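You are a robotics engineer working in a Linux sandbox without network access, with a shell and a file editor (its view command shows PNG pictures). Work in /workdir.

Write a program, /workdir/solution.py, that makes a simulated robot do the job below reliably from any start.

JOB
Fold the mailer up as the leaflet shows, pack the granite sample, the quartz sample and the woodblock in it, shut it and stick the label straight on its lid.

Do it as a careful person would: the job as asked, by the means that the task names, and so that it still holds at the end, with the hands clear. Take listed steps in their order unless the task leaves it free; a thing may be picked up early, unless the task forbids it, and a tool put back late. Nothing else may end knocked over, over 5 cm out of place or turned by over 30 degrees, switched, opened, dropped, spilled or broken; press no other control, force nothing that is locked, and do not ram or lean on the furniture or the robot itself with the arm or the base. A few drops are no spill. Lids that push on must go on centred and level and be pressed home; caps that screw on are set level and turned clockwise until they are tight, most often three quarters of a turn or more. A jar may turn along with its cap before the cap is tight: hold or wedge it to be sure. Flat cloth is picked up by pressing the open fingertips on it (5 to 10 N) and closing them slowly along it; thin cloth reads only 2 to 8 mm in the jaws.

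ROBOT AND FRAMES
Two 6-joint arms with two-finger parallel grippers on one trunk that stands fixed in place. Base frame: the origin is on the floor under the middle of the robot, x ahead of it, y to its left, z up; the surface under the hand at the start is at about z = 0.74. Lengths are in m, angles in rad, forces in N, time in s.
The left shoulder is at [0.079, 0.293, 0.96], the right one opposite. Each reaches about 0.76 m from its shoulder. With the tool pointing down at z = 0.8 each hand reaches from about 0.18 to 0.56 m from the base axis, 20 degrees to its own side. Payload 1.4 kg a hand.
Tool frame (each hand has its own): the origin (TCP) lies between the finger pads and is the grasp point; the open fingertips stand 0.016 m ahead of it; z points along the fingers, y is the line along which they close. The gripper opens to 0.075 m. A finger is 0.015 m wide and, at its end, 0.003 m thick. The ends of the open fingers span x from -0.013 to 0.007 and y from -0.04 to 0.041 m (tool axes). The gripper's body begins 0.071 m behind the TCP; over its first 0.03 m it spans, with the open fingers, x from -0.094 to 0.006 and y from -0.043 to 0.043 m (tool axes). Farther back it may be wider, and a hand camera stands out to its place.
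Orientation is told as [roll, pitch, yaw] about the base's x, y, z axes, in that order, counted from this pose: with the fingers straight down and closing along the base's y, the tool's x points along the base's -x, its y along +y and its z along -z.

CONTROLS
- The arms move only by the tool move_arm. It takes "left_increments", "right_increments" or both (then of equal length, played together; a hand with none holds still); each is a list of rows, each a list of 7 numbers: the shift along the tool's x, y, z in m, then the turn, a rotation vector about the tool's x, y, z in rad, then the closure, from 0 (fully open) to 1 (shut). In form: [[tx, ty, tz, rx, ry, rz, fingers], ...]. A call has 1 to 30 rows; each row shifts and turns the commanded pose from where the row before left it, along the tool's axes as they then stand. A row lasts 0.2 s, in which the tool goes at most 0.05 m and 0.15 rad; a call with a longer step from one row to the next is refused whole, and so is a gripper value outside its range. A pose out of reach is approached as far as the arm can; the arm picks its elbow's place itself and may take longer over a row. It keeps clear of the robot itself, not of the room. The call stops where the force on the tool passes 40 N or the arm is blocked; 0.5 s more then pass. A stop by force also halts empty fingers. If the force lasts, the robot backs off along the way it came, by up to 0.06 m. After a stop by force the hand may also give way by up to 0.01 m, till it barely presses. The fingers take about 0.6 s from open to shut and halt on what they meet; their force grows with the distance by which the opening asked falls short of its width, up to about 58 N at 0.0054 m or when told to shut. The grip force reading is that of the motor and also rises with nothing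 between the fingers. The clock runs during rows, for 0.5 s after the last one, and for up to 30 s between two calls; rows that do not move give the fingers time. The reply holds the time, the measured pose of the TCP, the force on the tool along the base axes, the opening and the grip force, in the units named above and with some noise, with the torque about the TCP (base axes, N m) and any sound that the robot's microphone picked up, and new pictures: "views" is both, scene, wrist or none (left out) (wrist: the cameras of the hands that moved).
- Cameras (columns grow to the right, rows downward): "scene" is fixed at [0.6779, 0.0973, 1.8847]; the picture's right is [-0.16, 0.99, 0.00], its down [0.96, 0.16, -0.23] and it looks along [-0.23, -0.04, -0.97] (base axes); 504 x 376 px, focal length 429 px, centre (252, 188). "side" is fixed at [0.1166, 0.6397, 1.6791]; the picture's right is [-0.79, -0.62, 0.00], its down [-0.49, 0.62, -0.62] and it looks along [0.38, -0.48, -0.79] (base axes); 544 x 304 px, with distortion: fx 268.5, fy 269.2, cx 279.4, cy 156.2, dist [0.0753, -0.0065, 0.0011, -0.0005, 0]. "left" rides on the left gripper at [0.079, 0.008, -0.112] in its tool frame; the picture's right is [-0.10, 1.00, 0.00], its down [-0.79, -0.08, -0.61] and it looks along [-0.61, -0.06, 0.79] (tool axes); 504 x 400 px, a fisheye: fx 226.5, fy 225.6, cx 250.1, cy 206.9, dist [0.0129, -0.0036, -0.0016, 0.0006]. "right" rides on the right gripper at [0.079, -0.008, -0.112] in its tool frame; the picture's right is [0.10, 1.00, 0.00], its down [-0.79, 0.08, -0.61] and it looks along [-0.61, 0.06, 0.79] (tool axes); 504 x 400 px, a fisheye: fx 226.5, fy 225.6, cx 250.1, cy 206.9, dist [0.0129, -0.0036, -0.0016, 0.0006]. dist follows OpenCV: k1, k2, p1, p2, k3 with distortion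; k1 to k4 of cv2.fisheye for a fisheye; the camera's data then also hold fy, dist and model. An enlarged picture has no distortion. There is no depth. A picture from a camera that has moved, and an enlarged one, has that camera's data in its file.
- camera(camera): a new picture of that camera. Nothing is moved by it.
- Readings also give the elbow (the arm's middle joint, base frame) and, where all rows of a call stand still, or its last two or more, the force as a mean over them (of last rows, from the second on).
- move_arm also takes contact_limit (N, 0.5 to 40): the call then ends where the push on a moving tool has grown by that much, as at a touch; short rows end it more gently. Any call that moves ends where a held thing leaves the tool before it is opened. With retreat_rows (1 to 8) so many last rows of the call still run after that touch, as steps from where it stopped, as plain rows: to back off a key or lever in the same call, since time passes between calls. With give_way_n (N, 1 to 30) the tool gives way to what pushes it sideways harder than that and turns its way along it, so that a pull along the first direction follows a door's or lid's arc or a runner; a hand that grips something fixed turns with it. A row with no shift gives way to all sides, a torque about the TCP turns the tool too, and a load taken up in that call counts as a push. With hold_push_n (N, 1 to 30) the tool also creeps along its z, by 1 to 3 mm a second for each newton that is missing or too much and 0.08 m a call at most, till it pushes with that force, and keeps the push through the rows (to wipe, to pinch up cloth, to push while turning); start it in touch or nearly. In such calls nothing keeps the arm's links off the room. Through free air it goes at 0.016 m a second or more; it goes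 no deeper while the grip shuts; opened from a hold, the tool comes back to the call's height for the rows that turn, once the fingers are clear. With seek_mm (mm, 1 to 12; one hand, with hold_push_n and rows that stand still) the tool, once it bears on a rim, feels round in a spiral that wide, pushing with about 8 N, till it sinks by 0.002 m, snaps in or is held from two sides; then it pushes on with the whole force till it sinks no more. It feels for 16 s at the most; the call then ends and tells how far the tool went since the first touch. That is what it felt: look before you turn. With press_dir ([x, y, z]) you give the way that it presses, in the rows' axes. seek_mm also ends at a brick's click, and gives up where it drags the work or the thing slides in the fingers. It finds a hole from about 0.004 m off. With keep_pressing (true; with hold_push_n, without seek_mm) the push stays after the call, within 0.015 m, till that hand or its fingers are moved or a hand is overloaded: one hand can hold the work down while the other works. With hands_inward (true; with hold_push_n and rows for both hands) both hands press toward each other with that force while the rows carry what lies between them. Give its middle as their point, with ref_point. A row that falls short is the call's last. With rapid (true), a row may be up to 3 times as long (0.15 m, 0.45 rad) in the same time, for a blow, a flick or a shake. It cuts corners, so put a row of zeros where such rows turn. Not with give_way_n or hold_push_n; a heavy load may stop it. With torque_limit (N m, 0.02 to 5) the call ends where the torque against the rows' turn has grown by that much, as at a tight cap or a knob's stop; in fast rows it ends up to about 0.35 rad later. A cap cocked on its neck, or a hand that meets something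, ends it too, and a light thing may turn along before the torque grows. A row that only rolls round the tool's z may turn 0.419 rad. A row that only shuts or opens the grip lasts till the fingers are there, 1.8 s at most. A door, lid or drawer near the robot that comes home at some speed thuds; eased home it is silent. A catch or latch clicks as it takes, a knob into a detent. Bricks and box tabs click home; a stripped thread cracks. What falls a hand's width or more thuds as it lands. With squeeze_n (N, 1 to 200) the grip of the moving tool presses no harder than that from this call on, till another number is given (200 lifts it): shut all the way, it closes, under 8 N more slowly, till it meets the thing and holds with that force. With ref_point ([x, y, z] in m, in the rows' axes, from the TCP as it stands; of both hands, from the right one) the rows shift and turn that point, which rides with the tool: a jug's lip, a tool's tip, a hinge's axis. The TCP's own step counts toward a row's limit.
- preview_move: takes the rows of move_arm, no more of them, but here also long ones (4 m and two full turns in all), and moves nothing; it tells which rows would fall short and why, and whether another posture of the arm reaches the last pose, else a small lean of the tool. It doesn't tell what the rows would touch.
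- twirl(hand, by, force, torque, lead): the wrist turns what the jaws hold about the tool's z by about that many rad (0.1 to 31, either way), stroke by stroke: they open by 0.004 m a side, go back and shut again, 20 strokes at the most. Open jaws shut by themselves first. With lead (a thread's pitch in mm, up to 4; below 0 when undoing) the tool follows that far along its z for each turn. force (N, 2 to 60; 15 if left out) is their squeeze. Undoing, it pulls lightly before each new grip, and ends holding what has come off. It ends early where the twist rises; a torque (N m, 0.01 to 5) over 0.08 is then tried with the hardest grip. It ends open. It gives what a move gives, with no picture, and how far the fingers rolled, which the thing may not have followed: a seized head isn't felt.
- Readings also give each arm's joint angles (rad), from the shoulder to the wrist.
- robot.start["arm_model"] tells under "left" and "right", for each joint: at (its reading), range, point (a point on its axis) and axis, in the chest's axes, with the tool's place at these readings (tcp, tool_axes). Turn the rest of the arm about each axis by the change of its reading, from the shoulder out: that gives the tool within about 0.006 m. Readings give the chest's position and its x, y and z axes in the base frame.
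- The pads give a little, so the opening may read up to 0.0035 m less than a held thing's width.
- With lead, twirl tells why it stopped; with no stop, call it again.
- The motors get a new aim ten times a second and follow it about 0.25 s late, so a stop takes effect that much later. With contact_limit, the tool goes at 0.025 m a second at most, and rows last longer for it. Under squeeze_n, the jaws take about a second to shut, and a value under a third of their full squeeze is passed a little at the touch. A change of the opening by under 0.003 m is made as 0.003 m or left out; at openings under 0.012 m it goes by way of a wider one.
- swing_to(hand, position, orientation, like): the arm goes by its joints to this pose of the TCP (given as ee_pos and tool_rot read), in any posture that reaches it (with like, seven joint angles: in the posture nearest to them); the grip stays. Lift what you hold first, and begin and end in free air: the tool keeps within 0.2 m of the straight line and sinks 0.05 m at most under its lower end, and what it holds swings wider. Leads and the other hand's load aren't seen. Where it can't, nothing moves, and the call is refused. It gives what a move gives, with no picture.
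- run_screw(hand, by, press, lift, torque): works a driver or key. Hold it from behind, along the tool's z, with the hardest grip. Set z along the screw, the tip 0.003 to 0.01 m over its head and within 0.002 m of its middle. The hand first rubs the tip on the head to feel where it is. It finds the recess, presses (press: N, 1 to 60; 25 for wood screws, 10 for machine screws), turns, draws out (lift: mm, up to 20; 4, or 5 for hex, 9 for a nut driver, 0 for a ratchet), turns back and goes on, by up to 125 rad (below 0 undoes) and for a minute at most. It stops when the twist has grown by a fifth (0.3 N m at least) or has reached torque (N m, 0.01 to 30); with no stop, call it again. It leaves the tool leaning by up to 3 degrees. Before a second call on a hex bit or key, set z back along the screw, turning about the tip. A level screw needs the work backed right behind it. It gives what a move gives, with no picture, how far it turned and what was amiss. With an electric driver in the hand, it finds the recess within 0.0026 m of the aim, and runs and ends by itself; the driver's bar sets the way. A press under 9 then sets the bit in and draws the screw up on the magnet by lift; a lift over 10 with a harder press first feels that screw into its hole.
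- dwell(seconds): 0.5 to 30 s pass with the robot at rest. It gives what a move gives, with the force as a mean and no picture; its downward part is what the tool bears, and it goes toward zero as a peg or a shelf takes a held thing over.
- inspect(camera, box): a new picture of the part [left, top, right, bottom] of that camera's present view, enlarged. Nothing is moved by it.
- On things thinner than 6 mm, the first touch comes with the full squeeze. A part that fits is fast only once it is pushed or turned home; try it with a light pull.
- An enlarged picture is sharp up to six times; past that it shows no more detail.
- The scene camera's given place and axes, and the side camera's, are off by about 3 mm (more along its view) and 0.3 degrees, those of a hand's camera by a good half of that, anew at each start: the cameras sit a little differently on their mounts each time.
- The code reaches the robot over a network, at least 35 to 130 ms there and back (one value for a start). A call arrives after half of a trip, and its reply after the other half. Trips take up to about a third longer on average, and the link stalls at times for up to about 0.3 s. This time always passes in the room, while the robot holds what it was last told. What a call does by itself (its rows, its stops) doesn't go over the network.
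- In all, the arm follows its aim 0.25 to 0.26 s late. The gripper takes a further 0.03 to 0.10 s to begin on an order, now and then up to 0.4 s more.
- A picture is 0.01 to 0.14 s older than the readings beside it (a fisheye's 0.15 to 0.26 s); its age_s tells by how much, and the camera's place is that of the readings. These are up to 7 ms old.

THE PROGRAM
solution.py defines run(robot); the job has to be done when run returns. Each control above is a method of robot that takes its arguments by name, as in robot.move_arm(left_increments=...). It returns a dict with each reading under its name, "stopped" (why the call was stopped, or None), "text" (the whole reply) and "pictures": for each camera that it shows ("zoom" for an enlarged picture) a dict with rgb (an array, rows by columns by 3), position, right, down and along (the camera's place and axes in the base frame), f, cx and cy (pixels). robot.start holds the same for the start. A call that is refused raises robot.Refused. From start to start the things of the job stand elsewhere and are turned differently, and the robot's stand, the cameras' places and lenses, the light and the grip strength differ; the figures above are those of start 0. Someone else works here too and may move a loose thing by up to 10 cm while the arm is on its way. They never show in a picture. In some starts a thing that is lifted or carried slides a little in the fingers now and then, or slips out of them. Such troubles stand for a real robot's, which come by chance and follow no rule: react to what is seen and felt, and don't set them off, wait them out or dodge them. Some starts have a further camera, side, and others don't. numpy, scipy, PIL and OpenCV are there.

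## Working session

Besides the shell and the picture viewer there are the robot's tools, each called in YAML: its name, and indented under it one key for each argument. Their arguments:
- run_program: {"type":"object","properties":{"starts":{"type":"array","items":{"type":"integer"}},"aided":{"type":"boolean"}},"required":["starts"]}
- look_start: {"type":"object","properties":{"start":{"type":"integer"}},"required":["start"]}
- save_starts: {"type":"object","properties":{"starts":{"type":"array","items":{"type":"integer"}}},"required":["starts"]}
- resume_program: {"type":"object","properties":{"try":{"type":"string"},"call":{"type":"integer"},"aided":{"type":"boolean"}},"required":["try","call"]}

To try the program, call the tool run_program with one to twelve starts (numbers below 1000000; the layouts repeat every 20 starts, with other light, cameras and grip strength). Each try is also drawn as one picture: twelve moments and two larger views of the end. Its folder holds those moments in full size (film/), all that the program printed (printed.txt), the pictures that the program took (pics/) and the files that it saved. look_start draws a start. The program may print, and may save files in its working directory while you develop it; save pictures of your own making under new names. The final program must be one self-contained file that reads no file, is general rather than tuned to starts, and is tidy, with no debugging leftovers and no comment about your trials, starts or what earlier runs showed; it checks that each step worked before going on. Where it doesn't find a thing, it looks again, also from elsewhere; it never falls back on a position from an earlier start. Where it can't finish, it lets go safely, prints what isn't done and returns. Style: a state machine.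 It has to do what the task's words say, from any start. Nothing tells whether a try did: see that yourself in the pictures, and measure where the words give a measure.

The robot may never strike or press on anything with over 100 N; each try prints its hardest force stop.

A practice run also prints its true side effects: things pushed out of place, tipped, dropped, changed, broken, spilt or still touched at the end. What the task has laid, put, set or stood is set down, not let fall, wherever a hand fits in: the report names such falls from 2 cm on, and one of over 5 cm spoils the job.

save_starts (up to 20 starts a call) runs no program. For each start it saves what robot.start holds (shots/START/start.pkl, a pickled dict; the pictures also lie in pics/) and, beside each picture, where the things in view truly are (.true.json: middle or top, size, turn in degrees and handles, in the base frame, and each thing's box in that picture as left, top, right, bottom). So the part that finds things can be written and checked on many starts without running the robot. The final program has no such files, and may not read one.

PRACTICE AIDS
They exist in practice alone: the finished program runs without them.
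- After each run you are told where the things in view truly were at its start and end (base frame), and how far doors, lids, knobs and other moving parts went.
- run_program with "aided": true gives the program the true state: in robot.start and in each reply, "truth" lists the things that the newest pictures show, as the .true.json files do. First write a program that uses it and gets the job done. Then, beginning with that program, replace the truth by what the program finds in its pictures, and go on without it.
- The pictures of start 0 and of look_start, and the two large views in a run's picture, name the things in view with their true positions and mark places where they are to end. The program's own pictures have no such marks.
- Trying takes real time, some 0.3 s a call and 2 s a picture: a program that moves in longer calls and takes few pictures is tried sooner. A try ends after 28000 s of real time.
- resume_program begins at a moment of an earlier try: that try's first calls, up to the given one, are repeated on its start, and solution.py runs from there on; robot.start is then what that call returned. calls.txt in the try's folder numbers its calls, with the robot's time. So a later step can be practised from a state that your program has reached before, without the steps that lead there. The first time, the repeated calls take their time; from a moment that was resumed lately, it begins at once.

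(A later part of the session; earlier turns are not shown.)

```bash
cd /workdir && cat src/e_rig.py src/j_lid.py src/l_run.py
```

```text
TIP = 0.016
OPEN = 0.075
STIFFNESS = np.array([88.0, 78.0, 82.0, 10.5, 10.2, 10.5])
FLEX = np.array([0.0026, 0.0007, 0.0013, 0.007, 0.008, 0.0126])
FRICTION = np.radians([0.15, 0.4, 0.45, 0.35, 0.2, 0.15])
NO_PUSH = np.zeros(3)


class Trouble(Exception):
    """A step could not be carried out as planned."""


def cross_matrix(v):
    return np.cross(np.eye(3), v)


def hand_skin():
    """Points on the hand (tool frame, fingers shut), and which finger's opening moves each of them."""
    points = [(x, side * y, h, side) for h, back, thick in ((0, 5, 2), (12, 16, 5), (30, 33, 9), (52, 54, 19), (68, 94, 26))
              for x in np.linspace(-back, 7, 2 + back // 18) for y in (0, thick) for side in (-1, 1)]
    points += [(x, y, h, 0) for x in np.linspace(-96, 7, 6) for y in np.linspace(-43, 43, 5) for h in (80, 105)]
    points += [(30 * c - 44, 30 * s, h, 0) for c, s in map(cos_sin, range(0, 360, 45)) for h in (125, 145, 165)]
    points += [(*(18 * unit(way) + (86, 0, 137)), 0) for way in itertools.product((-1, 0, 1), repeat=3) if any(way)]
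    points += [(x, 0, 137, 0) for x in (10, 30, 50)]
    points = np.array(points, float)
    return np.c_[points[:, :2] * MM, TIP - points[:, 2] * MM], points[:, 3]


SKIN, SKIN_FINGER = hand_skin()
TRUNK = Box((0, 0, 0), (0.328, 0.8, 0.128), TABLE)


def skin_at(p, R, gap):
    return p + (SKIN + np.outer(SKIN_FINGER, EY) * gap / 2) @ R.T


class Arm:
    """One arm: how it truly stands for its readings, and what to command for a wanted pose and push.

    An aim is a dict: `at`, the place of the fingertips (of one of them with `pad` = +-1); `tool`, the tool's axes;
    `gap`, the opening; `push`, the force that the tips are to exert."""

    def __init__(self, hand, reading):
        self.hand = hand
        self.home = solve_arm(hand, np.array([0.38, 0.3 * SIDE[hand], 0.85]), DOWN)
        self.set_errors(np.zeros(15))
        self.reading, self.aim = reading, {"pad": 0, "push": NO_PUSH, "gap": reading[hand + "_width"]}
        self.let_be()
        (p, R), camera = self.commanded, Picture(reading["pictures"][hand])
        self.camera = R.T @ (camera.position - p), camera.axes @ R

    def set_errors(self, errors):
        """The joints' offsets, the camera's shift and turn on its mount, and the tool's shift at the home pose."""
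        self.offsets, self.mount = errors[:6], errors[6:12]
        self.shift = errors[12:] + chain(self.hand, self.home)[2] - chain(self.hand, self.home + self.offsets)[2]

    def let_be(self):
        """Takes the present pose as the commanded one, as the robot does after a stop."""
        self.commanded, self.in_step = self.read_pose, False
        self.aim = {**self.aim, "at": self.tip, "tool": self.pose[1], "push": NO_PUSH}
        self.drag = np.zeros(6)

    @property
    def read_pose(self):
        return np.array(self.reading[self.hand + "_ee_pos"]), from_rpy(self.reading[self.hand + "_tool_rot"])

    @property
    def angles(self):
        """The joint readings; the tool's pose tells them more steadily, except near a straight elbow."""
        read, q = np.delete(np.array(self.reading[self.hand + "_joint angles"]), 2), solve_arm(self.hand, *self.read_pose)
        return q if np.abs(q - read).max() < 0.03 else read

    @property
    def width(self):
        return self.reading[self.hand + "_width"]

    @property
    def squeeze(self):
        return self.reading[self.hand + "_finger_force"]

    @property
    def push(self):
        return -np.array(self.reading.get(self.hand + "_mean force", self.reading[self.hand + "_wrist_force"]))

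    @property
    def true_angles(self):
        points, axes, p, _ = chain(self.hand, self.angles)
        load = self.push if np.any(self.aim["push"]) else NO_PUSH
        return self.angles + self.offsets - FLEX * (np.cross(axes, p - points) @ load)

    @property
    def pose(self):
        _, _, p, R = chain(self.hand, self.true_angles)
        return p + self.shift, R

    @property
    def tip(self):
        p, R = self.pose
        return p + R @ self.tip_offset(self.aim)

    @staticmethod
    def tip_offset(aim):
        return np.array([0, aim["pad"] * aim["gap"] / 2, TIP])

    def tcp(self, aim):
        return aim["at"] - aim["tool"] @ self.tip_offset(aim), aim["tool"]

    def joints(self, aim):
        p, R = self.tcp(aim)
        return solve_arm(self.hand, p - self.shift, R)

    def wanted(self, aim):
        """The joint angles to command for an aim, with the joints' offsets and their give under its push allowed for."""
        q = self.joints(aim)
        points, axes, _, _ = chain(self.hand, q)
        torque = np.cross(axes, aim["at"] - self.shift - points) @ aim.get("push", NO_PUSH)
        return q - self.offsets + torque * (1 / STIFFNESS + FLEX)

    def off_trunk(self, aim):
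        """How far (m) the commanded hand stays from the robot's trunk, where the robot reckons with open fingers."""
        return TRUNK.distance(skin_at(*chain(self.hand, self.wanted(aim))[2:], OPEN)).min()

    def eased(self, aim):
        """The aim with the tool turned about its tips just so far that it stays off the joints' stops and the trunk."""
        def room(turned):
            p, R = self.tcp(turned)
            return min(margin(self.hand, p - self.shift, R, self.offsets) - 0.04, 6 * (self.off_trunk(turned) - 0.011))

        for _ in range(40):
            if room(aim) > 0:
                break
            aim = max(({**aim, "tool": aim["tool"] @ rot(axis, turn)} for axis in np.eye(3) for turn in (-0.01, 0.01)), key=room)
        return aim

    def steps(self, way):
        """The aims of a way, one for each row. `pace` (m) and `rows` in a waypoint slow its stretch down."""
        a, out = self.aim, []
        for point in way:
            b = {key: point.get(key, a[key]) for key in a}
            a = {**a, "pad": b["pad"], "at": self.tcp(a)[0] + a["tool"] @ self.tip_offset({**a, "pad": b["pad"]})}
            b["at"] = point.get("at", a["at"])
            turn = rotvec(a["tool"].T @ b["tool"])
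            if np.linalg.norm(turn) > 2:
                turn = max(turn, turn - 2 * math.pi * unit(turn), key=lambda t: margin(
                    self.hand, (self.tcp(a)[0] + self.tcp(b)[0]) / 2, a["tool"] @ from_rotvec(t / 2)))
            first, last = self.joints(a), self.joints(b)
            count = math.ceil(max(point.get("rows", 1), np.linalg.norm(b["at"] - a["at"]) / point.get("pace", 0.03),
                                  np.linalg.norm(turn) / 0.12, np.linalg.norm(b["push"] - a["push"]) / 6,
                                  np.abs(last - first).max() / 0.14,
                                  abs(b["gap"] - a["gap"]) / 0.025) - 1e-9)
            for t in np.arange(1, count + 1) / count:
                out.append({**{key: a[key] + (b[key] - a[key]) * t for key in ("at", "gap", "push")},
                            "tool": a["tool"] @ from_rotvec(turn * t), "pad": b["pad"]})
            a = b
        return out

    def leeway(self, aim, boxes=()):
        """How far (m) the arm stays from the boxes and the trunk at this aim; ten degrees to a joint's stop count as 0.01."""
        room = margin(self.hand, *self.tcp(aim)) / 17.5
        if room <= 0:
            return room
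        points, radii = self.bulk(aim)
        return min(room, self.off_trunk(aim), *((box.distance(points) - radii).min() for box in (TRUNK, *boxes)))

    def bulk(self, aim):
        """The centres and radii of balls that stand for the hand and the forearm."""
        joints = chain(self.hand, self.joints(aim))[0]
        points = np.r_[np.linspace(joints[2], joints[3], 6), joints[4:], skin_at(*self.tcp(aim), aim["gap"])]
        return points, np.where(np.arange(len(points)) < 8, 0.045, 0)

    def commands(self, aims):
        """The poses to command for these aims, with the joints' friction allowed for."""
        out, drag = [], self.drag
        last = self.joints(self.aim)
        for aim in map(self.eased, aims):
            q = self.joints(aim)
            if q[2] < 0.1:
                raise Trouble(f"the {self.hand} hand does not reach there")
            drag = np.clip(drag + (q - last) / 0.006, -1, 1)
            wanted = self.wanted(aim) + drag * FRICTION
            out.append((chain(self.hand, np.clip(wanted, Q_LOW + 0.03, Q_HIGH - 0.03))[2:], drag, aim))
            last = q
        return out

    def place_view(self, view, q):
        """Puts a hand camera's view where it truly was at these joint readings; returns how the errors move it."""
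        points, axes, p, R = chain(self.hand, q + self.offsets)
        place = p + R @ (self.camera[0] + self.mount[:3])
        view.position, view.axes = place + self.shift, self.camera[1] @ from_rotvec(self.mount[3:]).T @ R.T
        home_points, home_axes, home, _ = chain(self.hand, self.home + self.offsets)
        moves = np.cross(axes, place - points) - np.cross(home_axes, home - home_points)
        return np.block([[moves.T, R, np.zeros((3, 3)), np.eye(3)], [axes.T, np.zeros((3, 3)), R, np.zeros((3, 3))]])


class Rig:
    """The robot's two arms and its cameras, all in the true base frame."""

    def __init__(self, robot):
        self.robot = robot
        self.arms = {hand: Arm(hand, robot.start) for hand in SIDE}
        self.scene_error = np.zeros(6)
        self.scene = None
        self.clicks = 0

    def take(self, reading):
        self.clicks += str(reading.get("heard")).count("click")
        for arm in self.arms.values():
            arm.reading = reading

    def rows_for(self, aims):
        """The robot's rows for the hands' aims: for each hand the numbers, the commanded pose, the drag and the aim."""
        rows, poses = [], {hand: self.arms[hand].commanded for hand in aims}
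        for plan in zip(*(self.arms[hand].commands(a) for hand, a in aims.items())):
            plan = dict(zip(aims, plan))
            steps = {hand: (plan[hand][0][0] - p, rotvec(R.T @ plan[hand][0][1])) for hand, (p, R) in poses.items()}
            parts = 1 + int(max(max(np.linalg.norm(s) / 0.049, np.linalg.norm(t) / 0.148) for s, t in steps.values()))
            for _ in range(parts):
                row = {}
                for hand, (shift, turn) in steps.items():
                    (p, R), (_, drag, aim) = poses[hand], plan[hand]
                    poses[hand] = p + shift / parts, R @ from_rotvec(turn / parts)
                    numbers = [*(R.T @ shift / parts), *(turn / parts), np.clip(1 - aim["gap"] / OPEN, 0, 1)]
                    row[hand] = [float(n) for n in numbers], poses[hand], drag, aim
                rows.append(row)
        return rows

    def get_in_step(self, hand):
        """Rows are steps from the robot's commanded pose, which is only roughly known after a stop; a swing sets it anew."""
        arm = self.arms[hand]
        p, R = arm.commanded
        try:
            self.take(self.robot.swing_to(hand=hand, position=p.tolist(), orientation=to_rpy(R).tolist(),
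                                          like=list(arm.reading[hand + "_joint angles"])))
            arm.in_step = True
        except self.robot.Refused:
            pass

    def move(self, ways, rest=0, carrying=False, **options):
        """Plays the hands' ways together, then `rest` rows that stand still. Returns False if it was stopped.

        Card that passes out of the jaws stops the robot as a lost load does; unless `carrying`, the move goes on."""
        for hand, arm in self.arms.items():
            if not arm.in_step and not np.any(arm.aim["push"]) and arm.aim["gap"] > arm.width - 0.001 and arm.tip[2] > TABLE + 0.085:
                self.get_in_step(hand)
        aims = {hand: self.arms[hand].steps(way) for hand, way in ways.items()}
        count = max(map(len, aims.values())) + rest
        rows = self.rows_for({hand: a + a[-1:] * (count - len(a)) for hand, a in aims.items()})
        while rows:
            size = math.ceil(len(rows) / math.ceil(len(rows) / 30))
            chunk, rows = rows[:size], rows[size:]
            try:
                reply = self.robot.move_arm(**{h + "_increments": [r[h][0] for r in chunk] for h in chunk[0]}, **options)
            except self.robot.Refused as refusal:
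                raise Trouble(f"a move was refused: {refusal}")
            self.take(reply)
            if reply["stopped"]:
                self.wait(1.0)
            lost = re.search(r"row (\d+).*left the tool", reply["text"])
            if lost and not carrying:
                rows = chunk[min(int(lost[1]), len(chunk) - 1):] + rows
                for arm in self.arms.values():
                    arm.commanded, arm.in_step = arm.read_pose, False
                rows = self.rows_for({hand: [row[hand][3] if hand in row else arm.aim for row in rows]
                                      for hand, arm in self.arms.items()})
                continue
            for hand, (_, *state) in chunk[-1].items():
                self.arms[hand].commanded, self.arms[hand].drag, self.arms[hand].aim = state
            if reply["stopped"] or "out of reach" in reply["text"]:
                for hand in SIDE if reply["stopped"] else chunk[0]:
                    self.arms[hand].let_be()
                return False
        return True

    def go(self, ways, rest=0, **options):
        """A move that has to run to its end."""
        if not self.move(ways, rest, **options):
            raise Trouble("a move was stopped on its way")

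    def wait(self, seconds):
        self.take(self.robot.dwell(seconds=seconds))

    def snap(self, hand):
        """A picture of a hand's camera, taken with the arm at rest, and the joint readings that place it."""
        arm = self.arms[hand]
        for _ in range(3):
            (p, R), view = arm.read_pose, View(self.robot.camera(camera=hand)["pictures"][hand])
            if np.linalg.norm(p + R @ arm.camera[0] - view.position) < 0.004:
                break
            self.wait(0.6)
        return view, arm.true_angles - arm.offsets

    def look(self, hand):
        view, q = self.snap(hand)
        self.arms[hand].place_view(view, q)
        return view

    def place_scene(self, view):
        view.position = view.nominal[0] + self.scene_error[:3]
        view.axes = view.nominal[1] @ from_rotvec(self.scene_error[3:]).T
        return view

    def overview(self, around=None, half=0.3):
        """A picture of the scene camera, enlarged around a place if one is given."""
        if around is None or self.scene is None:
            view = self.scene = View(self.robot.camera(camera="scene")["pictures"]["scene"])
        else:
            height, width = self.scene.red.shape
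            size = half * self.scene.f[0] / np.linalg.norm(around - self.scene.position) * np.array([width / height, 1])
            middle = self.scene.project(around)
            box = np.clip(np.r_[middle - size, middle + size], 0, [width, height] * 2)
            view = View(self.robot.inspect(camera="scene", box=[int(b) for b in box])["pictures"]["zoom"])
< truncated lines 313-332 >
...  else:
                    first = 15 * list(SIDE).index(hand)
                    H[:, first:first + 15] = self.arms[hand].place_view(view, q)
                H[:3] -= cross_matrix(blank.p - view.position) @ H[3:]
                H = -H
                H[[0, 1, 5], [36, 37, 38]] = 1
                spread = H @ doubt @ H.T + noise
                seen, told, agreeing = max((fit_mailer(view, blank, 4 * spread, reaches=r) for r in searches),
                                           key=lambda fit: fit[2])
                miss = np.r_[seen.p - blank.p, rotvec(seen.R @ blank.R.T)]
                blur = np.linalg.inv(told + np.eye(6))
                if agreeing >= 130:
                    weight = np.linalg.inv(blur + noise) / (1 + miss @ np.linalg.solve(blur + spread, miss) / 20)
                    knowledge += H.T @ weight @ H
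                    pull += H.T @ weight @ miss
                    used.append(hand)
            doubt = np.linalg.inv(knowledge)
            x = x + doubt @ pull
            for arm, errors in zip(self.arms.values(), (x[:15], x[15:30])):
                arm.set_errors(errors)
            self.scene_error = x[30:36]
            blank = Mailer.lying(*(start + x[36:]))
        for arm in self.arms.values():
            arm.aim = {**arm.aim, "at": arm.tip, "tool": arm.pose[1]}
        return blank, min(used.count(hand) for hand in SIDE)


COVER = Flap((0, 59, 64.5), (0, 0, 1), 114.4, (0, -1, 0))


class Closing(Packing):
    """The states that bend the lid's flaps and shut it."""

    def twist_wing(self):
        """Pushed from behind, a wing takes the lid along; so it is gripped from above and twisted forward first."""
        flap = Flap(COVER.at(self.angle("lid"), 70) + (92, 0, 0), (1, 0, 0), 54.5, (0, -1, 0))

        def grip(angle, out=0.0):
            pose = 90 - angle, 40, 0
            return dict(at=flap.at(angle, 31) + out * hand_up(pose), tool=pose)

        start = self.angle("wing")
        self.work([dict(at=(200, 0, 180), tool=(60, 35, 0), gap=50, pad=0), grip(start, 55), dict(grip(start), pace=15),
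                   dict(gap=0, rows=4)], rest=2, squeeze_n=200)
        self.note("gripped")
        self.require_grip(self.hand, "the wing")
        self.work([grip(a) for a in sweep(start, 105, 6)], rest=2)
        self.note("twisted", (self.hand, "side"))
        self.work([grip(a) for a in sweep(105, 57, 7)] + [dict(gap=30, rows=3), grip(57, 55)], rest=1)
        self.note("wing let go")
        self.mailer = self.mailer.folded({self.hand + " wing": 53})

    def push_wing(self):
        """The shut fingertips come from the side and swing the wing on until it nearly meets the lid."""
        flap = Flap(COVER.at(self.angle("lid"), 55) + (92, 0, 0), (1, 0, 0), 54.5, (0, -1, 0))

        def finger(a, force=1.7):
            at = flap.at(a, 42, np.interp(a, (0, 70), (8, 3))) - (0, 4 * cos_sin(a)[0] * bool(force), 0)
            return dict(at=at, push=flap.push(a, 0, force),
                        tool=blend(a, (0, 60, 110, 165), [(0, 4, 60), (0, 12, 58), (0, 40, 45), (0, 58, 20)]))

        start = self.angle("wing") - 30
        first = finger(start, 0)
        self.work([dict(first, at=first["at"] + (60, -20, 25), gap=0, pad=0), dict(at=first["at"] + (40, 0, 0)), first])
        self.work([finger(a) for a in sweep(start + 20, 162, 9)], rest=2)
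        self.note("wing")
        if np.linalg.norm(self.place_of(self.hand) - self.aim_of(self.hand)) > 14:
            raise Trouble(f"the {self.hand} wing does not bend over")
        self.rig.wait(8)
        self.work([finger(a, 0) for a in sweep(162, 75, 22)] + [dict(at=(150, -10, 135))], rest=2)
        self.note("wing bent", (self.hand, "side"))
        self.mailer = self.mailer.folded({self.hand + " wing": 95})

    def wings(self):
        """Bends one wing."""
        self.hand = "left" if self.mailer.angles["left wing"] < 80 else "right"
        self.in_work = "lid", self.hand + " wing"
        self.steady()
        if self.angle("wing") < 38:
            self.twist_wing()
        self.push_wing()
        if self.hand == "right":
            return "tuck"
        self.work(helper=self.let_go_of_front())
        return "wings"

    @staticmethod
    def tuck_flap(lid, u=0.0):
        """The tuck flap for a lid shut by so many degrees; its angle counts from upright."""
        return Flap(COVER.at(lid, COVER.length) + (u, 0, 0), (0, 0, 1), 57.6, (0, -1, 0))

    def tuck(self):
        """The tuck flap is taken by its corner and cranked over."""
        self.hand, self.in_work = "right", ("lid", "tuck")
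        if self.angle("tuck") > 35:
            return "shut"
        self.steady()
        leaning, start = self.angle("lid"), max(self.angle("tuck"), 0)

        def grip(angle, out=0.0, force=0.0):
            lid = np.interp(angle, (start, 40, 105), (leaning, 0, -27))
            pose = rot(EY, -math.radians(lid + angle)) @ tool(90, 48)
            at = self.tuck_flap(lid, 46).at(lid + angle, 32) - out * rot(EZ, math.pi / 2) @ pose[:, 2]
            return dict(at=at, tool=pose, push=(0, force * (1.2 - lid / 20), 0))

        self.work([dict(at=(170, 20, 200), tool=(60, 45, 0)), dict(grip(start, 60), gap=70, pad=0), dict(grip(start), pace=15),
                   dict(gap=0, rows=4)], rest=2, squeeze_n=200)
        self.note("gripped", (self.hand, "side"))
        self.require_grip(self.hand, "the tuck flap")
        self.work([grip(a, force=1) for a in sweep(start, 105, 6)], rest=1)
        self.note("cranked", (self.hand, "side"))
        if np.linalg.norm(self.place_of(self.hand) - self.aim_of(self.hand)) > 28:
            raise Trouble("the tuck flap does not bend over")
        self.rig.wait(10)
        self.work([grip(a) for a in sweep(105, 60, 8)] + [dict(gap=30, rows=3), grip(60, 60)], rest=1)
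        self.note("tuck bent", (self.hand, "side"))
        self.mailer = self.mailer.folded({"lid": -5, "tuck": 59})
        return "shut"

    @staticmethod
    def swung(angle):
        """The hand across the lid's edge, turned by so many degrees the way that the lid shuts."""
        return rot(EY, -math.radians(angle)) @ tool(90, 42)

    def on_tuck(self, lid, tuck, radius, force, swing=-4.0, gap=68):
        """The waypoint with one fingertip on the tuck flap and the other finger behind the lid."""
        flap = self.tuck_flap(lid, 36)
        return dict(at=flap.at(lid + tuck, radius, 1.5) + (0, 0, 3), tool=self.swung(swing), gap=gap, pad=1,
                    push=flap.push(lid + tuck, 0, force), rows=3)

    def on_wedge(self, lid, closing):
        """The waypoint with the jaws square on the wedge that the lid and its bent tuck flap make."""
        return dict(at=self.tuck_flap(lid, 36).at(lid + 148, 34), tool=self.swung(max(lid - 30, -19)), gap=38, pad=0,
                    push=COVER.push(lid, 3, closing), rows=3)

    def lid_in_jaws(self):
        """How far the lid has come, by where the jaws that hold it are."""
        _, v, z = self.place_of(self.hand) - COVER.crease
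        return math.degrees(math.atan2(-v, z)) - 12

    def give_up_lid(self, why):
        """Lets the lid come back and takes the hand out of its way."""
        self.work([dict(push=(0, 0, 0), gap=72, rows=3),
                   dict(at=(36, min(self.aim_of(self.hand)[1] + 20, 10), 240), tool=self.swung(0), pace=15)], squeeze_n=200)
        raise Trouble(why)

    def bend_tuck_in(self, lid, tuck):
        """The fingertip lands on the tuck flap and pushes it down; the lid gives way a little meanwhile."""
        for radius in (43, 35):
            first, force = self.on_tuck(lid, tuck, radius, 0), 125 / radius
            above = dict(first, at=first["at"] + (0, 0, 22))
            self.work([above], rest=2)
            miss = (self.place_of(self.hand) - self.aim_of(self.hand)) * (0, 1, 0)
            self.note("over", (self.hand, "side"))
            way = [first, dict(first, push=(0, 0, -2)), self.on_tuck(lid + 6, tuck + 13, radius, 0.85 * force)]
            way += [self.on_tuck(lid + shut, bent, radius, force, gap=gap)
                    for shut, bent, gap in ((5, max(90, tuck + 25), 66), (4, 102, 64), (3, 114, 62))]
            self.work([dict(point, at=point["at"] - miss) for point in way], rest=2)
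            bent = self.glance({"lid": (lid + 4, lid + 19), "tuck": (114, 85, 55)})["tuck"]
            self.note("pushed %.0f" % bent, (self.hand, "side"))
            if bent > 78 and self.place_of(self.hand)[2] > self.aim_of(self.hand)[2] - 8:
                return self.on_tuck(lid + 4, 116, radius + 2, force + 0.4, max(lid - 26, -19), 62)
            u, v, z = self.place_of(self.hand)
            self.work([dict(at=(u, v, z), push=(0, 0, 0), rows=2), dict(at=(u, above["at"][1] - 24, z), gap=75, pace=12),
                       dict(at=above["at"] - (0, 24, 0), pace=12)])
        self.give_up_lid("the fingertip has slid off the tuck flap")

    def take_wedge(self, lid, tuck):
        """Bends the tuck flap in and grips it together with the lid."""
        self.work([self.bend_tuck_in(lid, tuck)], rest=1)
        self.note("swung", (self.hand, "side"))
        self.work([dict(self.on_wedge(lid + 6, 1), rows=6)], rest=2, squeeze_n=8)
        self.note("gripped %.0f" % self.lid_in_jaws(), (self.hand, "side"))

    def draw_lid_down(self, start):
        """The hand turns with the lid and draws it down until the tuck flap is inside, the harder the more it trails."""
        marks, extra = (*np.arange(start + 16, 57, 10), 62, 70, 72), 0.0
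        for _ in range(2):
            for lid in marks:
                self.work([self.on_wedge(lid, np.interp(lid - start, (10, 35), (1.8, 2.8)) + extra)], rest=1)
                reached = self.lid_in_jaws()
                self.note("drawn %d to %.0f, %.1f" % (lid, reached, extra), (self.hand, "side") if 30 < lid <= 40 or lid in (62, 70) else None)
                if lid > 60 and reached > 66:
                    return
                if 35 < lid < 57 and self.arms[self.hand].width < 0.0395:
                    if self.glance({"lid": (reached, start + 5), "tuck": (125, 90, 55)})["tuck"] < 78:
                        self.give_up_lid("the tuck flap has slipped out of the jaws")
                extra = np.clip(extra + 0.12 * (lid - reached - 2), -1, 2.5)
            self.work([self.on_wedge(a, 0) for a in (58, 46)], rest=2)
            marks, extra = (54, 62, 70, 72), min(extra, 1)
        self.give_up_lid("the tuck flap has come down on the front wall")

    def press_lid_home(self):
        """The finger behind the lid keeps it down while the other lets the tuck flap go, and then presses it home."""
        cover = Flap(COVER.crease + (36, 0, 0), COVER.out, COVER.length, COVER.up)
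        self.work([dict(gap=self.arms[self.hand].width / MM + 2, push=cover.push(70, 0, 3.6), rows=2),
                   dict(at=cover.at(72, 78, 4.5), tool=self.swung(22), pad=-1, rows=3),
                   dict(at=cover.at(76, 88, 4.5), tool=self.swung(11), gap=50, push=(0, -1, -3.2), rows=3),
                   dict(at=cover.at(81, 93, 4.5), tool=(90, 36, 0), rows=3)], rest=1)
        self.note("opened", (self.hand, "side"))
        self.work([dict(at=cover.at(90, 95, 3), pace=5, push=(0, 0, -4)), dict(push=(0, 0, -8), rows=2)], rest=2)
        self.note("pressed", (self.hand, "side"))
        if abs(self.place_of(self.hand)[2] - 68) > 7:
            self.give_up_lid("the lid does not go home")
        self.work(self.lift_off("right", 130) + [dict(at=(130, -50, 130), tool=(60, 25, 0))], rest=2, squeeze_n=200)

    def require_shut(self):
        """Wherever a lid that has sprung open might stand, the hand's camera has to see some of the table through it."""
        self.mailer = self.mailer.folded({"lid": 91, "tuck": 88})
        self.observe(self.hand)
        view = self.rig.look(self.hand)
        table, lid = min((gainsaying(view, self.mailer.folded({"lid": lid, "tuck": 56})), lid) for lid in range(20, 70, 5))
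        self.note("shut %d %d" % (table, lid), ("side", "scene"))
        if table < gainsaying(view, self.mailer) + 35:
            self.mailer = self.mailer.folded({"lid": lid, "tuck": 56})
            raise Trouble("the lid has sprung open")

    def shut(self):
        """One hand keeps the tuck flap bent in while it brings the lid down."""
        self.hand, self.in_work = "right", ("lid", "tuck")
        self.work([dict(at=(130, -10, 235), tool=(70, 45, 0))], self.let_go_of_front() if self.pressing("left") else (), rest=2)
        self.observe(self.hand, {"lid": (self.angle("lid"), 15, 30, 55), "tuck": 60})
        lid = self.angle("lid")
        if lid > 45:
            raise Trouble("the lid hangs too low for its flap to be tucked in")
        self.take_wedge(lid, self.angle("tuck"))
        self.draw_lid_down(lid)
        self.press_lid_home()
        self.require_shut()
        return "take_label"


ATTEMPTS = 4
FALL_BACK = {"calibrate": "survey", "clear": "plan", "to_middle": "plan", "front_wall": "start_front",
             "first_side": "back_wall", "lay_label": "take_label"}


class Job(Labelling):
    """The state machine. Each state is a method that returns the next one's name, or raises Trouble."""

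    def run(self, state="survey"):
        failures = Counter()
        while state:
            self.attempt = failures[state]
            try:
                state = self.step(state)
            except Trouble as trouble:
                failures[state] += 1
                print(f"{state}: {trouble}")
                self.recover()
                if failures[state] == ATTEMPTS:
                    print(f"Not done: the job stops at the step {state}.")
                    return
                state = FALL_BACK.get(state, state)

    def step(self, state):
        following = getattr(self, state)()
        self.in_work = self.doubtful = ()
        return following

    def recover(self):
        """Lets go, takes the hands away and looks at what has become of the mailer."""
        for _ in range(ATTEMPTS):
            try:
                self.rig.move({hand: [dict(push=NO_PUSH, rows=3), dict(gap=min(arm.width + 0.012, OPEN), rows=2),
                                      dict(gap=OPEN if arm.width > 0.0008 else 0.012, rows=4)]
                               for hand, arm in self.arms.items()}, squeeze_n=200)
                self.rig.move({hand: [dict(at=np.r_[arm.tip[:2], max(arm.tip[2], TABLE + 0.14)], pace=0.012)]
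                               for hand, arm in self.arms.items()})
                self.park(*SIDE)
                self.heed_clicks()
                self.doubtful = self.in_work
                if self.mailer:
                    self.observe()
                if self.station and self.angle("back") < 10 and misplacement(self.mailer, self.station) > 2:
                    self.place(self.station)
                return
            except Trouble as trouble:
                print(f"letting go: {trouble}")


def run(robot):
    Job(robot).run()
```

```bash
cd /workdir && cat src/g_x_arrange.py src/i_pack.py
```

```text
STRAIGHT = -math.pi / 2
RIM = RIM_PLACE[::7] * MM


def room_taken(marks, widths):
    """Points (m) all over the room that the hands take low beside the mailer, which is so wide (mm) at these v."""
    return np.array([(u, v) for v in sweep(marks[0], marks[-1], 10)
                     for u in np.linspace(-1, 1, 17) * np.interp(v, marks, widths)]) * MM


ROOM_TO_BEND = room_taken((-140, -50, -40, 75, 80, 160), (215, 205, 283, 307, 212, 219))
ROOM_TO_FOLD = room_taken((-140, -50, -40, 20, 30, 140), (145, 145, 235, 235, 150, 150))
ROOM_TO_PRY = room_taken((-30, 30), (262, 262))


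def laid_out(points, mailer):
    return mailer.p[:2] + points @ mailer.R[:2, :2].T


def hub_of(mailer):
    """The pose of the flat blank's middle."""
    return np.r_[mailer.at(0, 47, 0)[:2], mailer.yaw]


def around_hub(hub, angles=None):
    return Mailer.lying(*(hub[:2] - rot(EZ, hub[2])[:2, 1] * 47 * MM), hub[2], angles)


class Arranging(Bench):
    """The states that find everything and bring the blank to where it can be folded. Each returns the next one's name."""

    def survey(self):
        self.mailer = next(filter(None, map(search_blank, self.views())), None)
        if self.mailer is None:
            raise Trouble("the blank is not to be seen")
        return "calibrate"

    def calibrate(self):
        scene, shots = self.look_over(self.mailer.at(0, 47, 0), 0.33)[1], []
        for hand, s in SIDE.items():
            x, y, _ = self.mailer.at(0, 47, 0) - SHOULDER[hand]
            bearing = np.clip(-s * math.degrees(math.atan2(y, x)), 0, 42)
            for swing, heading, tilt, lean, far, z in (
                    (-10, -40, 10, 0, 0.32, 0.84), (0, -15, 30, -20, 0.46, 0.81), (5, 15, 10, 18, 0.38, 0.80),
                    (-10, 60, 30, 0, 0.41, 0.81), (16, 60, 8, -15, 0.35, 0.80), (0, 10, 20, 0, 0.33, 0.84)):
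                out = np.array(cos_sin(-s * (bearing + swing))) * min(far, math.hypot(x, y) + 0.04)
                pose = tool(-s * (bearing + swing + heading), tilt, -s * lean)
                self.rig.go({hand: [dict(at=np.r_[SHOULDER[hand][:2] + out, z], tool=pose, gap=0.0)]}, rest=2)
                shots.append((hand, *self.rig.snap(hand)))
            self.park(hand)
        self.mailer, used = self.rig.calibrate(shots, scene, self.mailer)
        if used < 3:
            raise Trouble("the hand cameras do not find the blank")
        self.edge, before = near_edge(self.rig.place_scene(self.rig.scene)), self.mailer
        self.observe()
        if misplacement(self.mailer, before) > 1.5:
            raise Trouble("the blank has been moved meanwhile")
        return "plan"

    def look_over(self, around=None, half=0.3):
        """The scene with both arms swung aside, and an enlarged part of it if a place is given."""
        self.park(*SIDE)
        self.rig.go({hand: [dict(at=np.array([0.12, 0.52 * s, 0.93]), tool=tool(72 * s))] for hand, s in SIDE.items()}, rest=1)
        views = [self.rig.overview()] + ([] if around is None else [self.rig.overview(around, half)])
        self.park(*SIDE)
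        return views

    def views(self):
        """Pictures of the table, as many as are asked for: the scene with the arms in two places, then the hands' own."""
        yield self.look_over()[0]
        yield self.rig.overview()
        for y, (hand, s) in itertools.product((0.33, 0.05), SIDE.items()):
            self.rig.go({hand: [dict(at=np.array([0.3, y * s, 0.98]), tool=tool(0, 5), gap=0.0)]}, rest=2)
            view = self.rig.look(hand)
            self.park(hand)
            yield view

    def take_stock(self):
        """Finds the feeder, the samples that are still outside, and the free part of the table."""
        for_label, for_blocks, for_table = itertools.tee(self.views(), 3)
        self.label = next((fit_label(view, label)[0] for view in for_label if (label := search_label(view)) is not None), None)
        if self.label is None:
            raise Trouble("the label is not to be seen")
        self.feeder, self.blocks = feeder_boxes(self.label), []
        while len(self.blocks) < len(self.berths) and (view := next(for_blocks, None)):
            for block in search_blocks(view, strangeness(view, self.mailer, self.feeder), self.edge, len(self.berths)):
                if len(self.others(block)) == len(self.blocks) < len(self.berths):
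                    self.blocks.append(block)
        view = next(for_table)
        taken = bulky(table_map(view, strangeness(view, self.mailer, self.feeder), LOW, HIGH, CELL))
        taken[:round((self.edge + 0.05 - LOW[0]) / CELL)] = False
        taken[:round((0.1 - LOW[0]) / CELL)] = True
        self.taken = taken
        self.ground = Ground(taken, [box.corners for box in self.feeder])

    def best_place(self, points, xs, ys, turns=(0,)):
        """The mailer's pose nearest to the handiest one at which these points stay clear of everything fixed."""
        def cost(x, y, turn):
            room = self.ground.room(laid_out(points, Mailer.lying(x, y, STRAIGHT + turn))).min()
            return 30 * max(0.02 - room, 0) + abs(y - 0.05) + 2 * abs(x - xs[0]) + 0.5 * abs(turn)

        x, y, turn = min(itertools.product(xs, ys, turns), key=lambda pose: cost(*pose))
        return Mailer.lying(x, y, STRAIGHT + turn)

    def route(self, goal):
        """The poses, one for each stroke, by which the blank gets to the goal clear of everything fixed."""
        start, end, options = hub_of(self.mailer), hub_of(goal), []
        for turn in wrap(end[2] - start[2]) + np.array([0, -2, 2]) * math.pi:
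            if abs(turn) < 4.2:
                last = np.r_[end[:2], start[2] + turn]
                options += [[start, last]] + [
                    [start, *(np.array([x, y, start[2] + share * turn]) for share in shares), last]
                    for x in np.arange(self.edge + 0.14, 0.51, 0.02) for y in np.arange(-0.1, 0.26, 0.02)
                    for shares in ((0,), (0.5,), (1,), (0, 1))]

        def strokes(legs):
            return np.concatenate([legs[:1]] + [np.linspace(a, b, 1 + math.ceil(max(
                abs(b[2] - a[2]) / 0.56, np.linalg.norm(b[:2] - a[:2]) / 0.13, 0.1)))[1:] for a, b in zip(legs, legs[1:])])

        def cost(hubs):
            fine = np.linspace(hubs[:-1], hubs[1:], 6)[1:].reshape(-1, 3)
            spots = (fine[:, 0] + 1j * fine[:, 1])[:, None] + np.exp(1j * fine[:, 2:]) * ((RIM - (0, 47 * MM)) @ (1, 1j))
            room = self.ground.room(np.stack([spots.real, spots.imag], -1)).min(1)
            overhang = np.maximum(self.edge - 0.05 - spots.real.min(1), 0)
            return (10 * np.maximum(0.02 - room, 0) + overhang).sum() + 0.1 * len(hubs) + np.abs(np.diff(hubs[:, :2], axis=0)).sum()

        return [around_hub(hub) for hub in min(map(strokes, options), key=cost)[1:]]

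    def plan(self):
        """Chooses where the walls and ears are bent, where all the rest is done, and the way there."""
        self.observe()
        self.take_stock()
        if len(self.blocks) < len(self.berths):
            raise Trouble("a sample is not to be seen")
        lanes = np.arange(0, 0.095, 0.01)
        self.last_place = self.best_place(np.r_[RIM, ROOM_TO_FOLD], [0.395], lanes)
        depths = [self.edge + 0.11 if 0.11 < x - self.edge < 0.14 else x for x in (0.395, 0.382, 0.37)]
        self.middle_place = self.best_place(np.r_[RIM, ROOM_TO_BEND], depths, np.arange(0, 0.165, 0.01), (0, -0.07, -0.14))
        if self.middle_place.p[1] <= lanes[-1] and abs(self.middle_place.yaw - STRAIGHT) < 0.01 and self.middle_place.p[0] > 0.38:
            self.last_place = self.middle_place
        self.strokes = self.route(self.middle_place)
        passed = [self.mailer, *self.strokes, self.last_place]
        outlines = [laid_out(RIM, around_hub(hub_of(a) + t * np.r_[hub_of(b)[:2] - hub_of(a)[:2], wrap(b.yaw - a.yaw)]))
                    for a, b in zip(passed, passed[1:]) for t in np.linspace(0, 1, 7)]
        self.zone = Ground(np.zeros_like(self.taken), outlines + [laid_out(ROOM_TO_PRY, self.middle_place)])
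        return "clear"

    def clear(self):
        """Slides one sample out of the blank's and the hands' way."""
        in_way = [b for b in self.blocks if self.zone.room(Box(b, BLOCK).corners).min() < 0.006]
        _, block, goal = max((self.better_place(block, self.zone) for block in in_way), key=merit_of, default=(0, None, None))
        if goal is None:
            return "to_middle"
        self.drag(block, goal)
        self.take_stock()
        return "clear"

    def in_the_way(self, block, tray=None):
        """The table and all that stands on it, but for this block."""
        boxes = [Box((0.6, 0, 0), (0.9, 2, 0.1), TABLE - 0.115), *self.feeder] + [Box(b, BLOCK) for b in self.others(block)]
        if tray:
            boxes += [Box((*tray.p[:2], tray.yaw), (0.21, 0.124, 0.068)),
                      Box((*tray.at(0, 59, 0)[:2], tray.yaw), (0.296, 0.024, 0.176), TABLE + 0.062)]
        return boxes

    def others(self, block):
        return [b for b in self.blocks if np.linalg.norm(b[:2] - block[:2]) > 0.03]

    @staticmethod
    def hand_for(block):
        return "left" if block[1] > 0.05 else "right"

    def grasp_for(self, block, boxes):
        """The best way to take a block by its long sides: its merit, the heading and the tilt."""
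        arm, options = self.arms[self.hand_for(block)], []
        for heading in math.degrees(block[2]) + np.array([0, 180]):
            for tilt in (30, 37):
                aims = [dict(at=np.r_[block[:2], TABLE + z], tool=tool(heading, tilt), pad=0, gap=0.07) for z in (0.007, 0.05, 0.1)]
                options.append((min(0.02, *(arm.leeway(aim, boxes) for aim in aims)) - tilt * 1e-4, heading, tilt))
        return max(options)

    def better_place(self, block, zone=None):
        """Where a block can be slid to so that it is out of the zone and easy to take: merit, the block, the place."""
        panels = [p + RIM_PLACE[RIM_PANEL == n] @ R[:, :2].T * MM for n, (R, p) in enumerate(self.mailer.frames().values())]
        ground = Ground(self.taken, [box.corners for box in self.feeder] + [Box(b, BLOCK).corners for b in self.others(block)]
                        + [points for points in panels if points[:, 2].min() < TABLE + 0.03])
        rim, boxes = Box(block, BLOCK).corners[::2], self.in_the_way(block, self.last_place)
        rim = np.r_[rim, (rim + rim[[1, 3, 0, 2]]) / 2]
        best = (-np.inf, block, None)
        for bearing, far in itertools.product(range(0, 360, 15), np.arange(0.03, 0.25, 0.03)):
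            shift = np.array([*cos_sin(bearing), 0]) * far
            room = ground.room(rim + np.outer(np.linspace(0, 1, 9), shift)[:, None]).min(1)
            free = min(room[-1] - 0.012, (rim + shift)[:, 0].min() - self.edge - 0.012, room.min() - min(room[0] - 0.003, 0.008),
                       zone.room(rim + shift).min() - 0.018 if zone else 1)
            if free >= 0 and 0.2 < np.linalg.norm((block + shift - SHOULDER[self.hand_for(block)])[:2]) < 0.56:
                merit = max(self.grasp_for(block + shift, boxes)[0], -0.03) - 0.04 * far + 0.2 * min(room[-1], 0.04)
                best = max(best, (merit, block, block + shift), key=merit_of)
        return best

    def hover(self, hand, spot, height, pose, gap):
        arm = self.arms[hand]
        self.rig.go({hand: [dict(at=np.r_[arm.aim["at"][:2], max(arm.aim["at"][2], TABLE + 0.11)], push=NO_PUSH),
                            dict(at=np.r_[spot[:2], TABLE + 0.11], tool=pose, gap=gap, pad=0),
                            dict(at=np.r_[spot[:2], TABLE + height])]}, rest=2)

    def sight_block(self, hand, block):
        """The block as the hand's camera finds it from above."""
        view = self.rig.look(hand)
        seen, clearness = fit_box(view, strangeness(view, self.mailer, self.feeder), block, BLOCK)
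        if clearness < 0.5 or np.linalg.norm(seen[:2] - block[:2]) > 0.025:
            raise Trouble("the sample no longer lies where it was")
        return seen

    def drag(self, block, goal):
        """Slides a block with the fingertips pressed on its top."""
        hand, boxes = self.hand_for(block), self.in_the_way(block, self.mailer if self.mailer.angles["back"] > 45 else None)
        spots = [np.r_[p[:2], TABLE + z] for p in np.linspace(block, goal, 4) for z in (0.02, 0.1)]
        x, y, _ = (block + goal) / 2 - SHOULDER[hand]

        def merit(swing, tilt):
            pose = tool(math.degrees(math.atan2(y, x)) + swing, tilt)
            room = min(self.arms[hand].leeway(dict(at=at, tool=pose, pad=0, gap=0), boxes) for at in spots)
            return min(room, 0.02) - 1e-4 * tilt - 3e-5 * abs(swing)

        swing, tilt = max(itertools.product((0, -30, 30, -60, 60), (8, 18, 27, 35, 42)), key=lambda pose: merit(*pose))
        self.hover(hand, block, 0.05, tool(math.degrees(math.atan2(y, x)) + swing, tilt), 0.0)
        start = self.sight_block(hand, block)
        count = math.ceil(np.linalg.norm(goal[:2] - start[:2]) / 0.01)
        self.slide({hand: np.linspace(*(np.r_[p[:2], TABLE + BLOCK[2] + 0.002] for p in (start, goal)), count + 1)})

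    def slide(self, paths, press=5.0):
        """Sets fingertips down at the starts of their paths and draws them along; what they lag is made up for."""
        self.rig.go({hand: [dict(at=path[0] + 0.014 * EZ)] for hand, path in paths.items()}, rest=2)
        ways = {}
        for hand, path in paths.items():
            miss = (self.arms[hand].tip - self.arms[hand].aim["at"]) * (1, 1, 0)
            ways[hand] = [dict(at=path[0] - miss, pace=0.004), dict(push=-press * EZ, rows=2)]
            for before, at in zip(path, path[1:]):
                step = at - before
                ways[hand].append(dict(at=at, push=0.55 * press * step / (np.linalg.norm(step) + 0.002) - press * EZ))
        for _ in range(3):
            going = self.rig.move(ways, rest=1)
            short = {hand: (path[-1] - self.arms[hand].tip) * (1, 1, 0) for hand, path in paths.items()}
            if not going or max(map(np.linalg.norm, short.values())) < 0.004:
                break
            ways = {hand: [dict(at=self.arms[hand].aim["at"] + 1.3 * short[hand], rows=2)] for hand in paths}
        self.note("slid")
        self.rig.go({hand: [dict(at=np.r_[self.arms[hand].tip[:2], path[-1][2]], push=NO_PUSH, rows=2),
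                            dict(at=np.r_[self.arms[hand].tip[:2], TABLE + 0.1])] for hand, path in paths.items()}, rest=1)

    def stroke_grips(self, poses):
        """For each hand, the path of a spot on the mailer through these poses and the tool's axes for pressing on it."""
        spots, stances = [(48, 15)], [(0, 8), (20, 8), (20, 0)]
        if self.mailer.angles["right outer"] < 20:
            spots = [(62, 5), (140, 20), (70, 90), (65, 190), (0, 200)]
            stances = [(15, 0), (45, 0), (75, 0), (0, 15), (20, 15)]
        if self.mailer.angles["front"] < 5:
            spots += [(70, -90), (0, -85)]
        paths = [np.array([pose.at(s * u, v, CARD + 1) for pose in poses]) for u, v in spots for s in (-1, 1)]
        options = {hand: [] for hand in SIDE}
        raised = [points[points[:, 2] > TABLE + 0.02] for points in (
            pose.carried(np.r_[FACE_PANEL, RIM_PANEL], np.r_[FACE_PLACE, RIM_PLACE])[0] for pose in (poses[0], poses[-1]))]
        for (hand, arm), path, (inward, lean) in itertools.product(self.arms.items(), paths, stances):
            far = np.linalg.norm((path - SHOULDER[hand])[:, :2], axis=1).max()
            pose = tool(-inward * SIDE[hand], np.interp(far, (0.36, 0.6), (5, 38)), -lean * SIDE[hand])
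            aims = [dict(at=at, tool=pose, pad=0, gap=0) for at in path[[0, len(path) // 2, -1]]]
            room = min(0.02, path[:, 0].min() - self.edge - 0.01, *(arm.leeway(aim, self.feeder) for aim in aims))
            bulks = [arm.bulk(aim) for aim in aims]
            for points, (centres, radii) in zip(raised, bulks[::2]):
                room = (cdist(points, centres) - radii - 0.01).min(initial=room)
            options[hand].append((room - 3e-5 * (inward + 3 * lean) - 0.01 * far, path, pose, bulks))

        def merit(left, right):
            apart = min((cdist(a, b) - ra[:, None] - rb).min() for (a, ra), (b, rb) in zip(left[3], right[3]))
            span = np.linalg.norm(left[1][0] - right[1][0])
            return min(left[0], right[0], 0.5 * (apart - 0.03), 0.3 * (span - 0.08)) + 0.2 * (left[0] + right[0])

        best = [sorted(found, key=merit_of)[-14:] for found in options.values()]
        return {hand: grip[1:3] for hand, grip in zip(SIDE, max(itertools.product(*best), key=lambda pair: merit(*pair)))}

    def stroke(self, goal):
        """Slides and turns the mailer to a pose close by, with a fingertip of each hand pressed on it.

        The fingertips creep on the card, so they go somewhat farther than the mailer is to."""
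        start = hub_of(self.mailer)
        step = np.r_[1.17 * (hub_of(goal) - start)[:2], 1.3 * wrap(goal.yaw - self.mailer.yaw)]
        count = math.ceil(max(abs(step[2]) / 0.05, np.linalg.norm(step[:2]) / 0.01, 3))
        poses = [around_hub(hub, self.mailer.angles) for hub in np.linspace(start, start + step, count + 1)]
        grips, ways = self.stroke_grips(poses), {}
        for hand, (path, pose) in grips.items():
            at = self.arms[hand].aim["at"]
            height = max(at[2], TABLE + 0.1)
            ways[hand] = [dict(at=np.r_[at[:2], height]), dict(at=np.r_[path[0][:2], height], gap=0.0, pad=0, tool=pose)]
        self.rig.go(ways, rest=2)
        self.observe("right")
        if misplacement(self.mailer, poses[0]) < 2.5:
            self.slide({hand: path for hand, (path, _) in grips.items()}, 11)
            self.mailer = goal.folded(self.mailer.angles)
            self.observe("right")

    def place(self, goal, leeway=1.0):
        """Strokes the mailer to a pose, to within so many times 8 mm and 3 degrees."""
        for strokes in range(5):
            if misplacement(self.mailer, goal) < leeway * (1 if strokes < 2 else 1.6):
                return
            self.stroke(goal)
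        if misplacement(self.mailer, goal) > 2.4 * leeway:
            raise Trouble("the mailer does not slide to its place")

    def to_middle(self):
        for goal in self.strokes[:-1]:
            self.place(goal, 4)
        self.place(self.middle_place)
        self.station = self.middle_place
        return "start_front"

    def straighten(self):
        """The work on the front wall may have shifted the blank; it only turns well while its sides lie flat."""
        self.place(self.station, 1.3)
        return "sides"

    def to_last_place(self):
        self.station = self.last_place
        self.place(self.station, 1.6)
        return "nudge_front"


class Packing(Folding):
    """The states that put the samples into the tray."""

    def pick(self, hand, block):
        """Takes a block up from the table. Returns the hand's tilt and how high above the table its tips were."""
        arm, boxes = self.arms[hand], self.in_the_way(block, self.mailer)
        self.hover(hand, block, 0.045, tool(*self.grasp_for(block, boxes)[1:]), OPEN)
        block = self.sight_block(hand, block)
        _, heading, tilt = self.grasp_for(block, boxes)
        miss = arm.tip - arm.aim["at"]
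        self.rig.go({hand: [dict(at=np.r_[block[:2], TABLE + 0.04] - miss, tool=tool(heading, tilt)),
                            dict(at=np.r_[block[:2], TABLE + 0.008] - miss, pace=0.008), dict(rows=1),
                            dict(gap=0.03, rows=4)]}, rest=2, squeeze_n=200)
        self.note("gripped")
        if not 0.035 < arm.width < 0.044:
            raise Trouble("the sample is not in the jaws")
        return tilt, (arm.tip[2] - TABLE) / MM

    def stow(self, berth, tilt, height):
        """Sets the held block down on the tray's floor."""
        arm, lean = self.arms[self.hand], -7 * np.sign(berth)
        weight = (0, 0, 1.0)
        self.rig.go({self.hand: [dict(at=np.r_[arm.tip[:2], TABLE + 0.1], pace=0.02, push=EZ)]}, carrying=True)
        self.work([dict(at=(215, -20, 100), tool=(0, tilt, 0), push=weight, pace=22),
                   dict(at=(berth, -8, 100), tool=(0, tilt, lean), pace=22)], rest=2, carrying=True)
        self.observe(self.hand)
        self.work([dict(at=(berth, 2, 45), pace=15)], rest=2, carrying=True)
        spot = np.array([berth, 2, CARD + height]) - (self.place_of(self.hand) - self.aim_of(self.hand)) * (1, 1, 0)
        self.work([dict(at=spot, pace=6), dict(push=(0, 0, -2), rows=2)], rest=1, carrying=True)
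        self.note("set down")
        if arm.width < 0.012:
            raise Trouble("the sample has slipped out of the jaws")
        self.work([dict(gap=47, push=(0, 0, 0), rows=2), dict(rows=2), dict(at=(*spot[:2], 30), pace=10), dict(at=(berth, -10, 110)), dict(at=(190, -40, 130))])
        self.note("stowed")

    def put_back(self, source):
        """Sets a block that is still in the jaws down where it was taken."""
        arm = self.arms[self.hand]
        if arm.width > 0.012 and arm.aim["gap"] < arm.width - 0.003:
            self.rig.move({self.hand: [dict(at=np.r_[arm.tip[:2], TABLE + 0.11], pace=0.015, push=EZ),
                                       dict(at=np.r_[source["at"][:2], TABLE + 0.11], tool=source["tool"], pace=0.02),
                                       dict(at=source["at"] + 0.02 * EZ), dict(source, pace=0.004)]}, rest=2, carrying=True)

    def look_in_tray(self):
        """Counts the samples in the tray, and keeps the berths that are most free for those that are still outside."""
        self.hand = "right"
        self.work([dict(at=(150, -50, 130), tool=(85, 12, 0), gap=0, pad=0), dict(at=(-35, -15, 115))], rest=2)
        view, (u, v) = self.rig.look(self.hand), np.meshgrid(np.arange(-92, 93), np.arange(-52, 53))
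        self.work([dict(at=(150, -50, 130))])
        tops = self.mailer.p + np.stack([u * MM, v * MM, np.full(u.shape, CARD * MM + BLOCK[2])], -1) @ self.mailer.R.T
        covered = view.read(view.tone, view.project(tops)) < 0.96
        self.note("covered %.2f" % (covered.sum() / 2880))
        if covered.sum() * MM ** 2 < (len(BERTHS) - len(self.blocks) - 0.65) * BLOCK[0] * BLOCK[1]:
            raise Trouble("a sample is neither on the table nor in the tray")
        self.berths = sorted(sorted(BERTHS, key=lambda berth: covered[np.abs(u - berth) < 26].sum())[:len(self.blocks)])

    def pack(self):
        """Packs one sample, the one that is easiest to take."""
        if self.berths:
            self.take_stock()
        if len(self.blocks) < len(self.berths) or not self.blocks:
            self.look_in_tray()
        if not self.blocks:
            return "wings"
        merits = [self.grasp_for(block, self.in_the_way(block, self.mailer))[0] for block in self.blocks]
        block = self.blocks[np.argmax(merits)]
        self.hand = self.hand_for(block)
        if max(merits) < 0.003:
            _, block, goal = max(map(self.better_place, self.blocks), key=merit_of)
            if goal is None:
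                raise Trouble("there is no room to take a sample")
            self.drag(block, goal)
            return "pack"
        berth = self.berths[0 if self.hand == "left" else -1]
        grasp, source = self.pick(self.hand, block), self.arms[self.hand].aim
        try:
            self.stow(berth * -SIDE[self.hand], *grasp)
        except Trouble:
            self.put_back(source)
            raise
        self.berths.remove(berth)
        self.blocks = self.others(block)
        return "pack"
```

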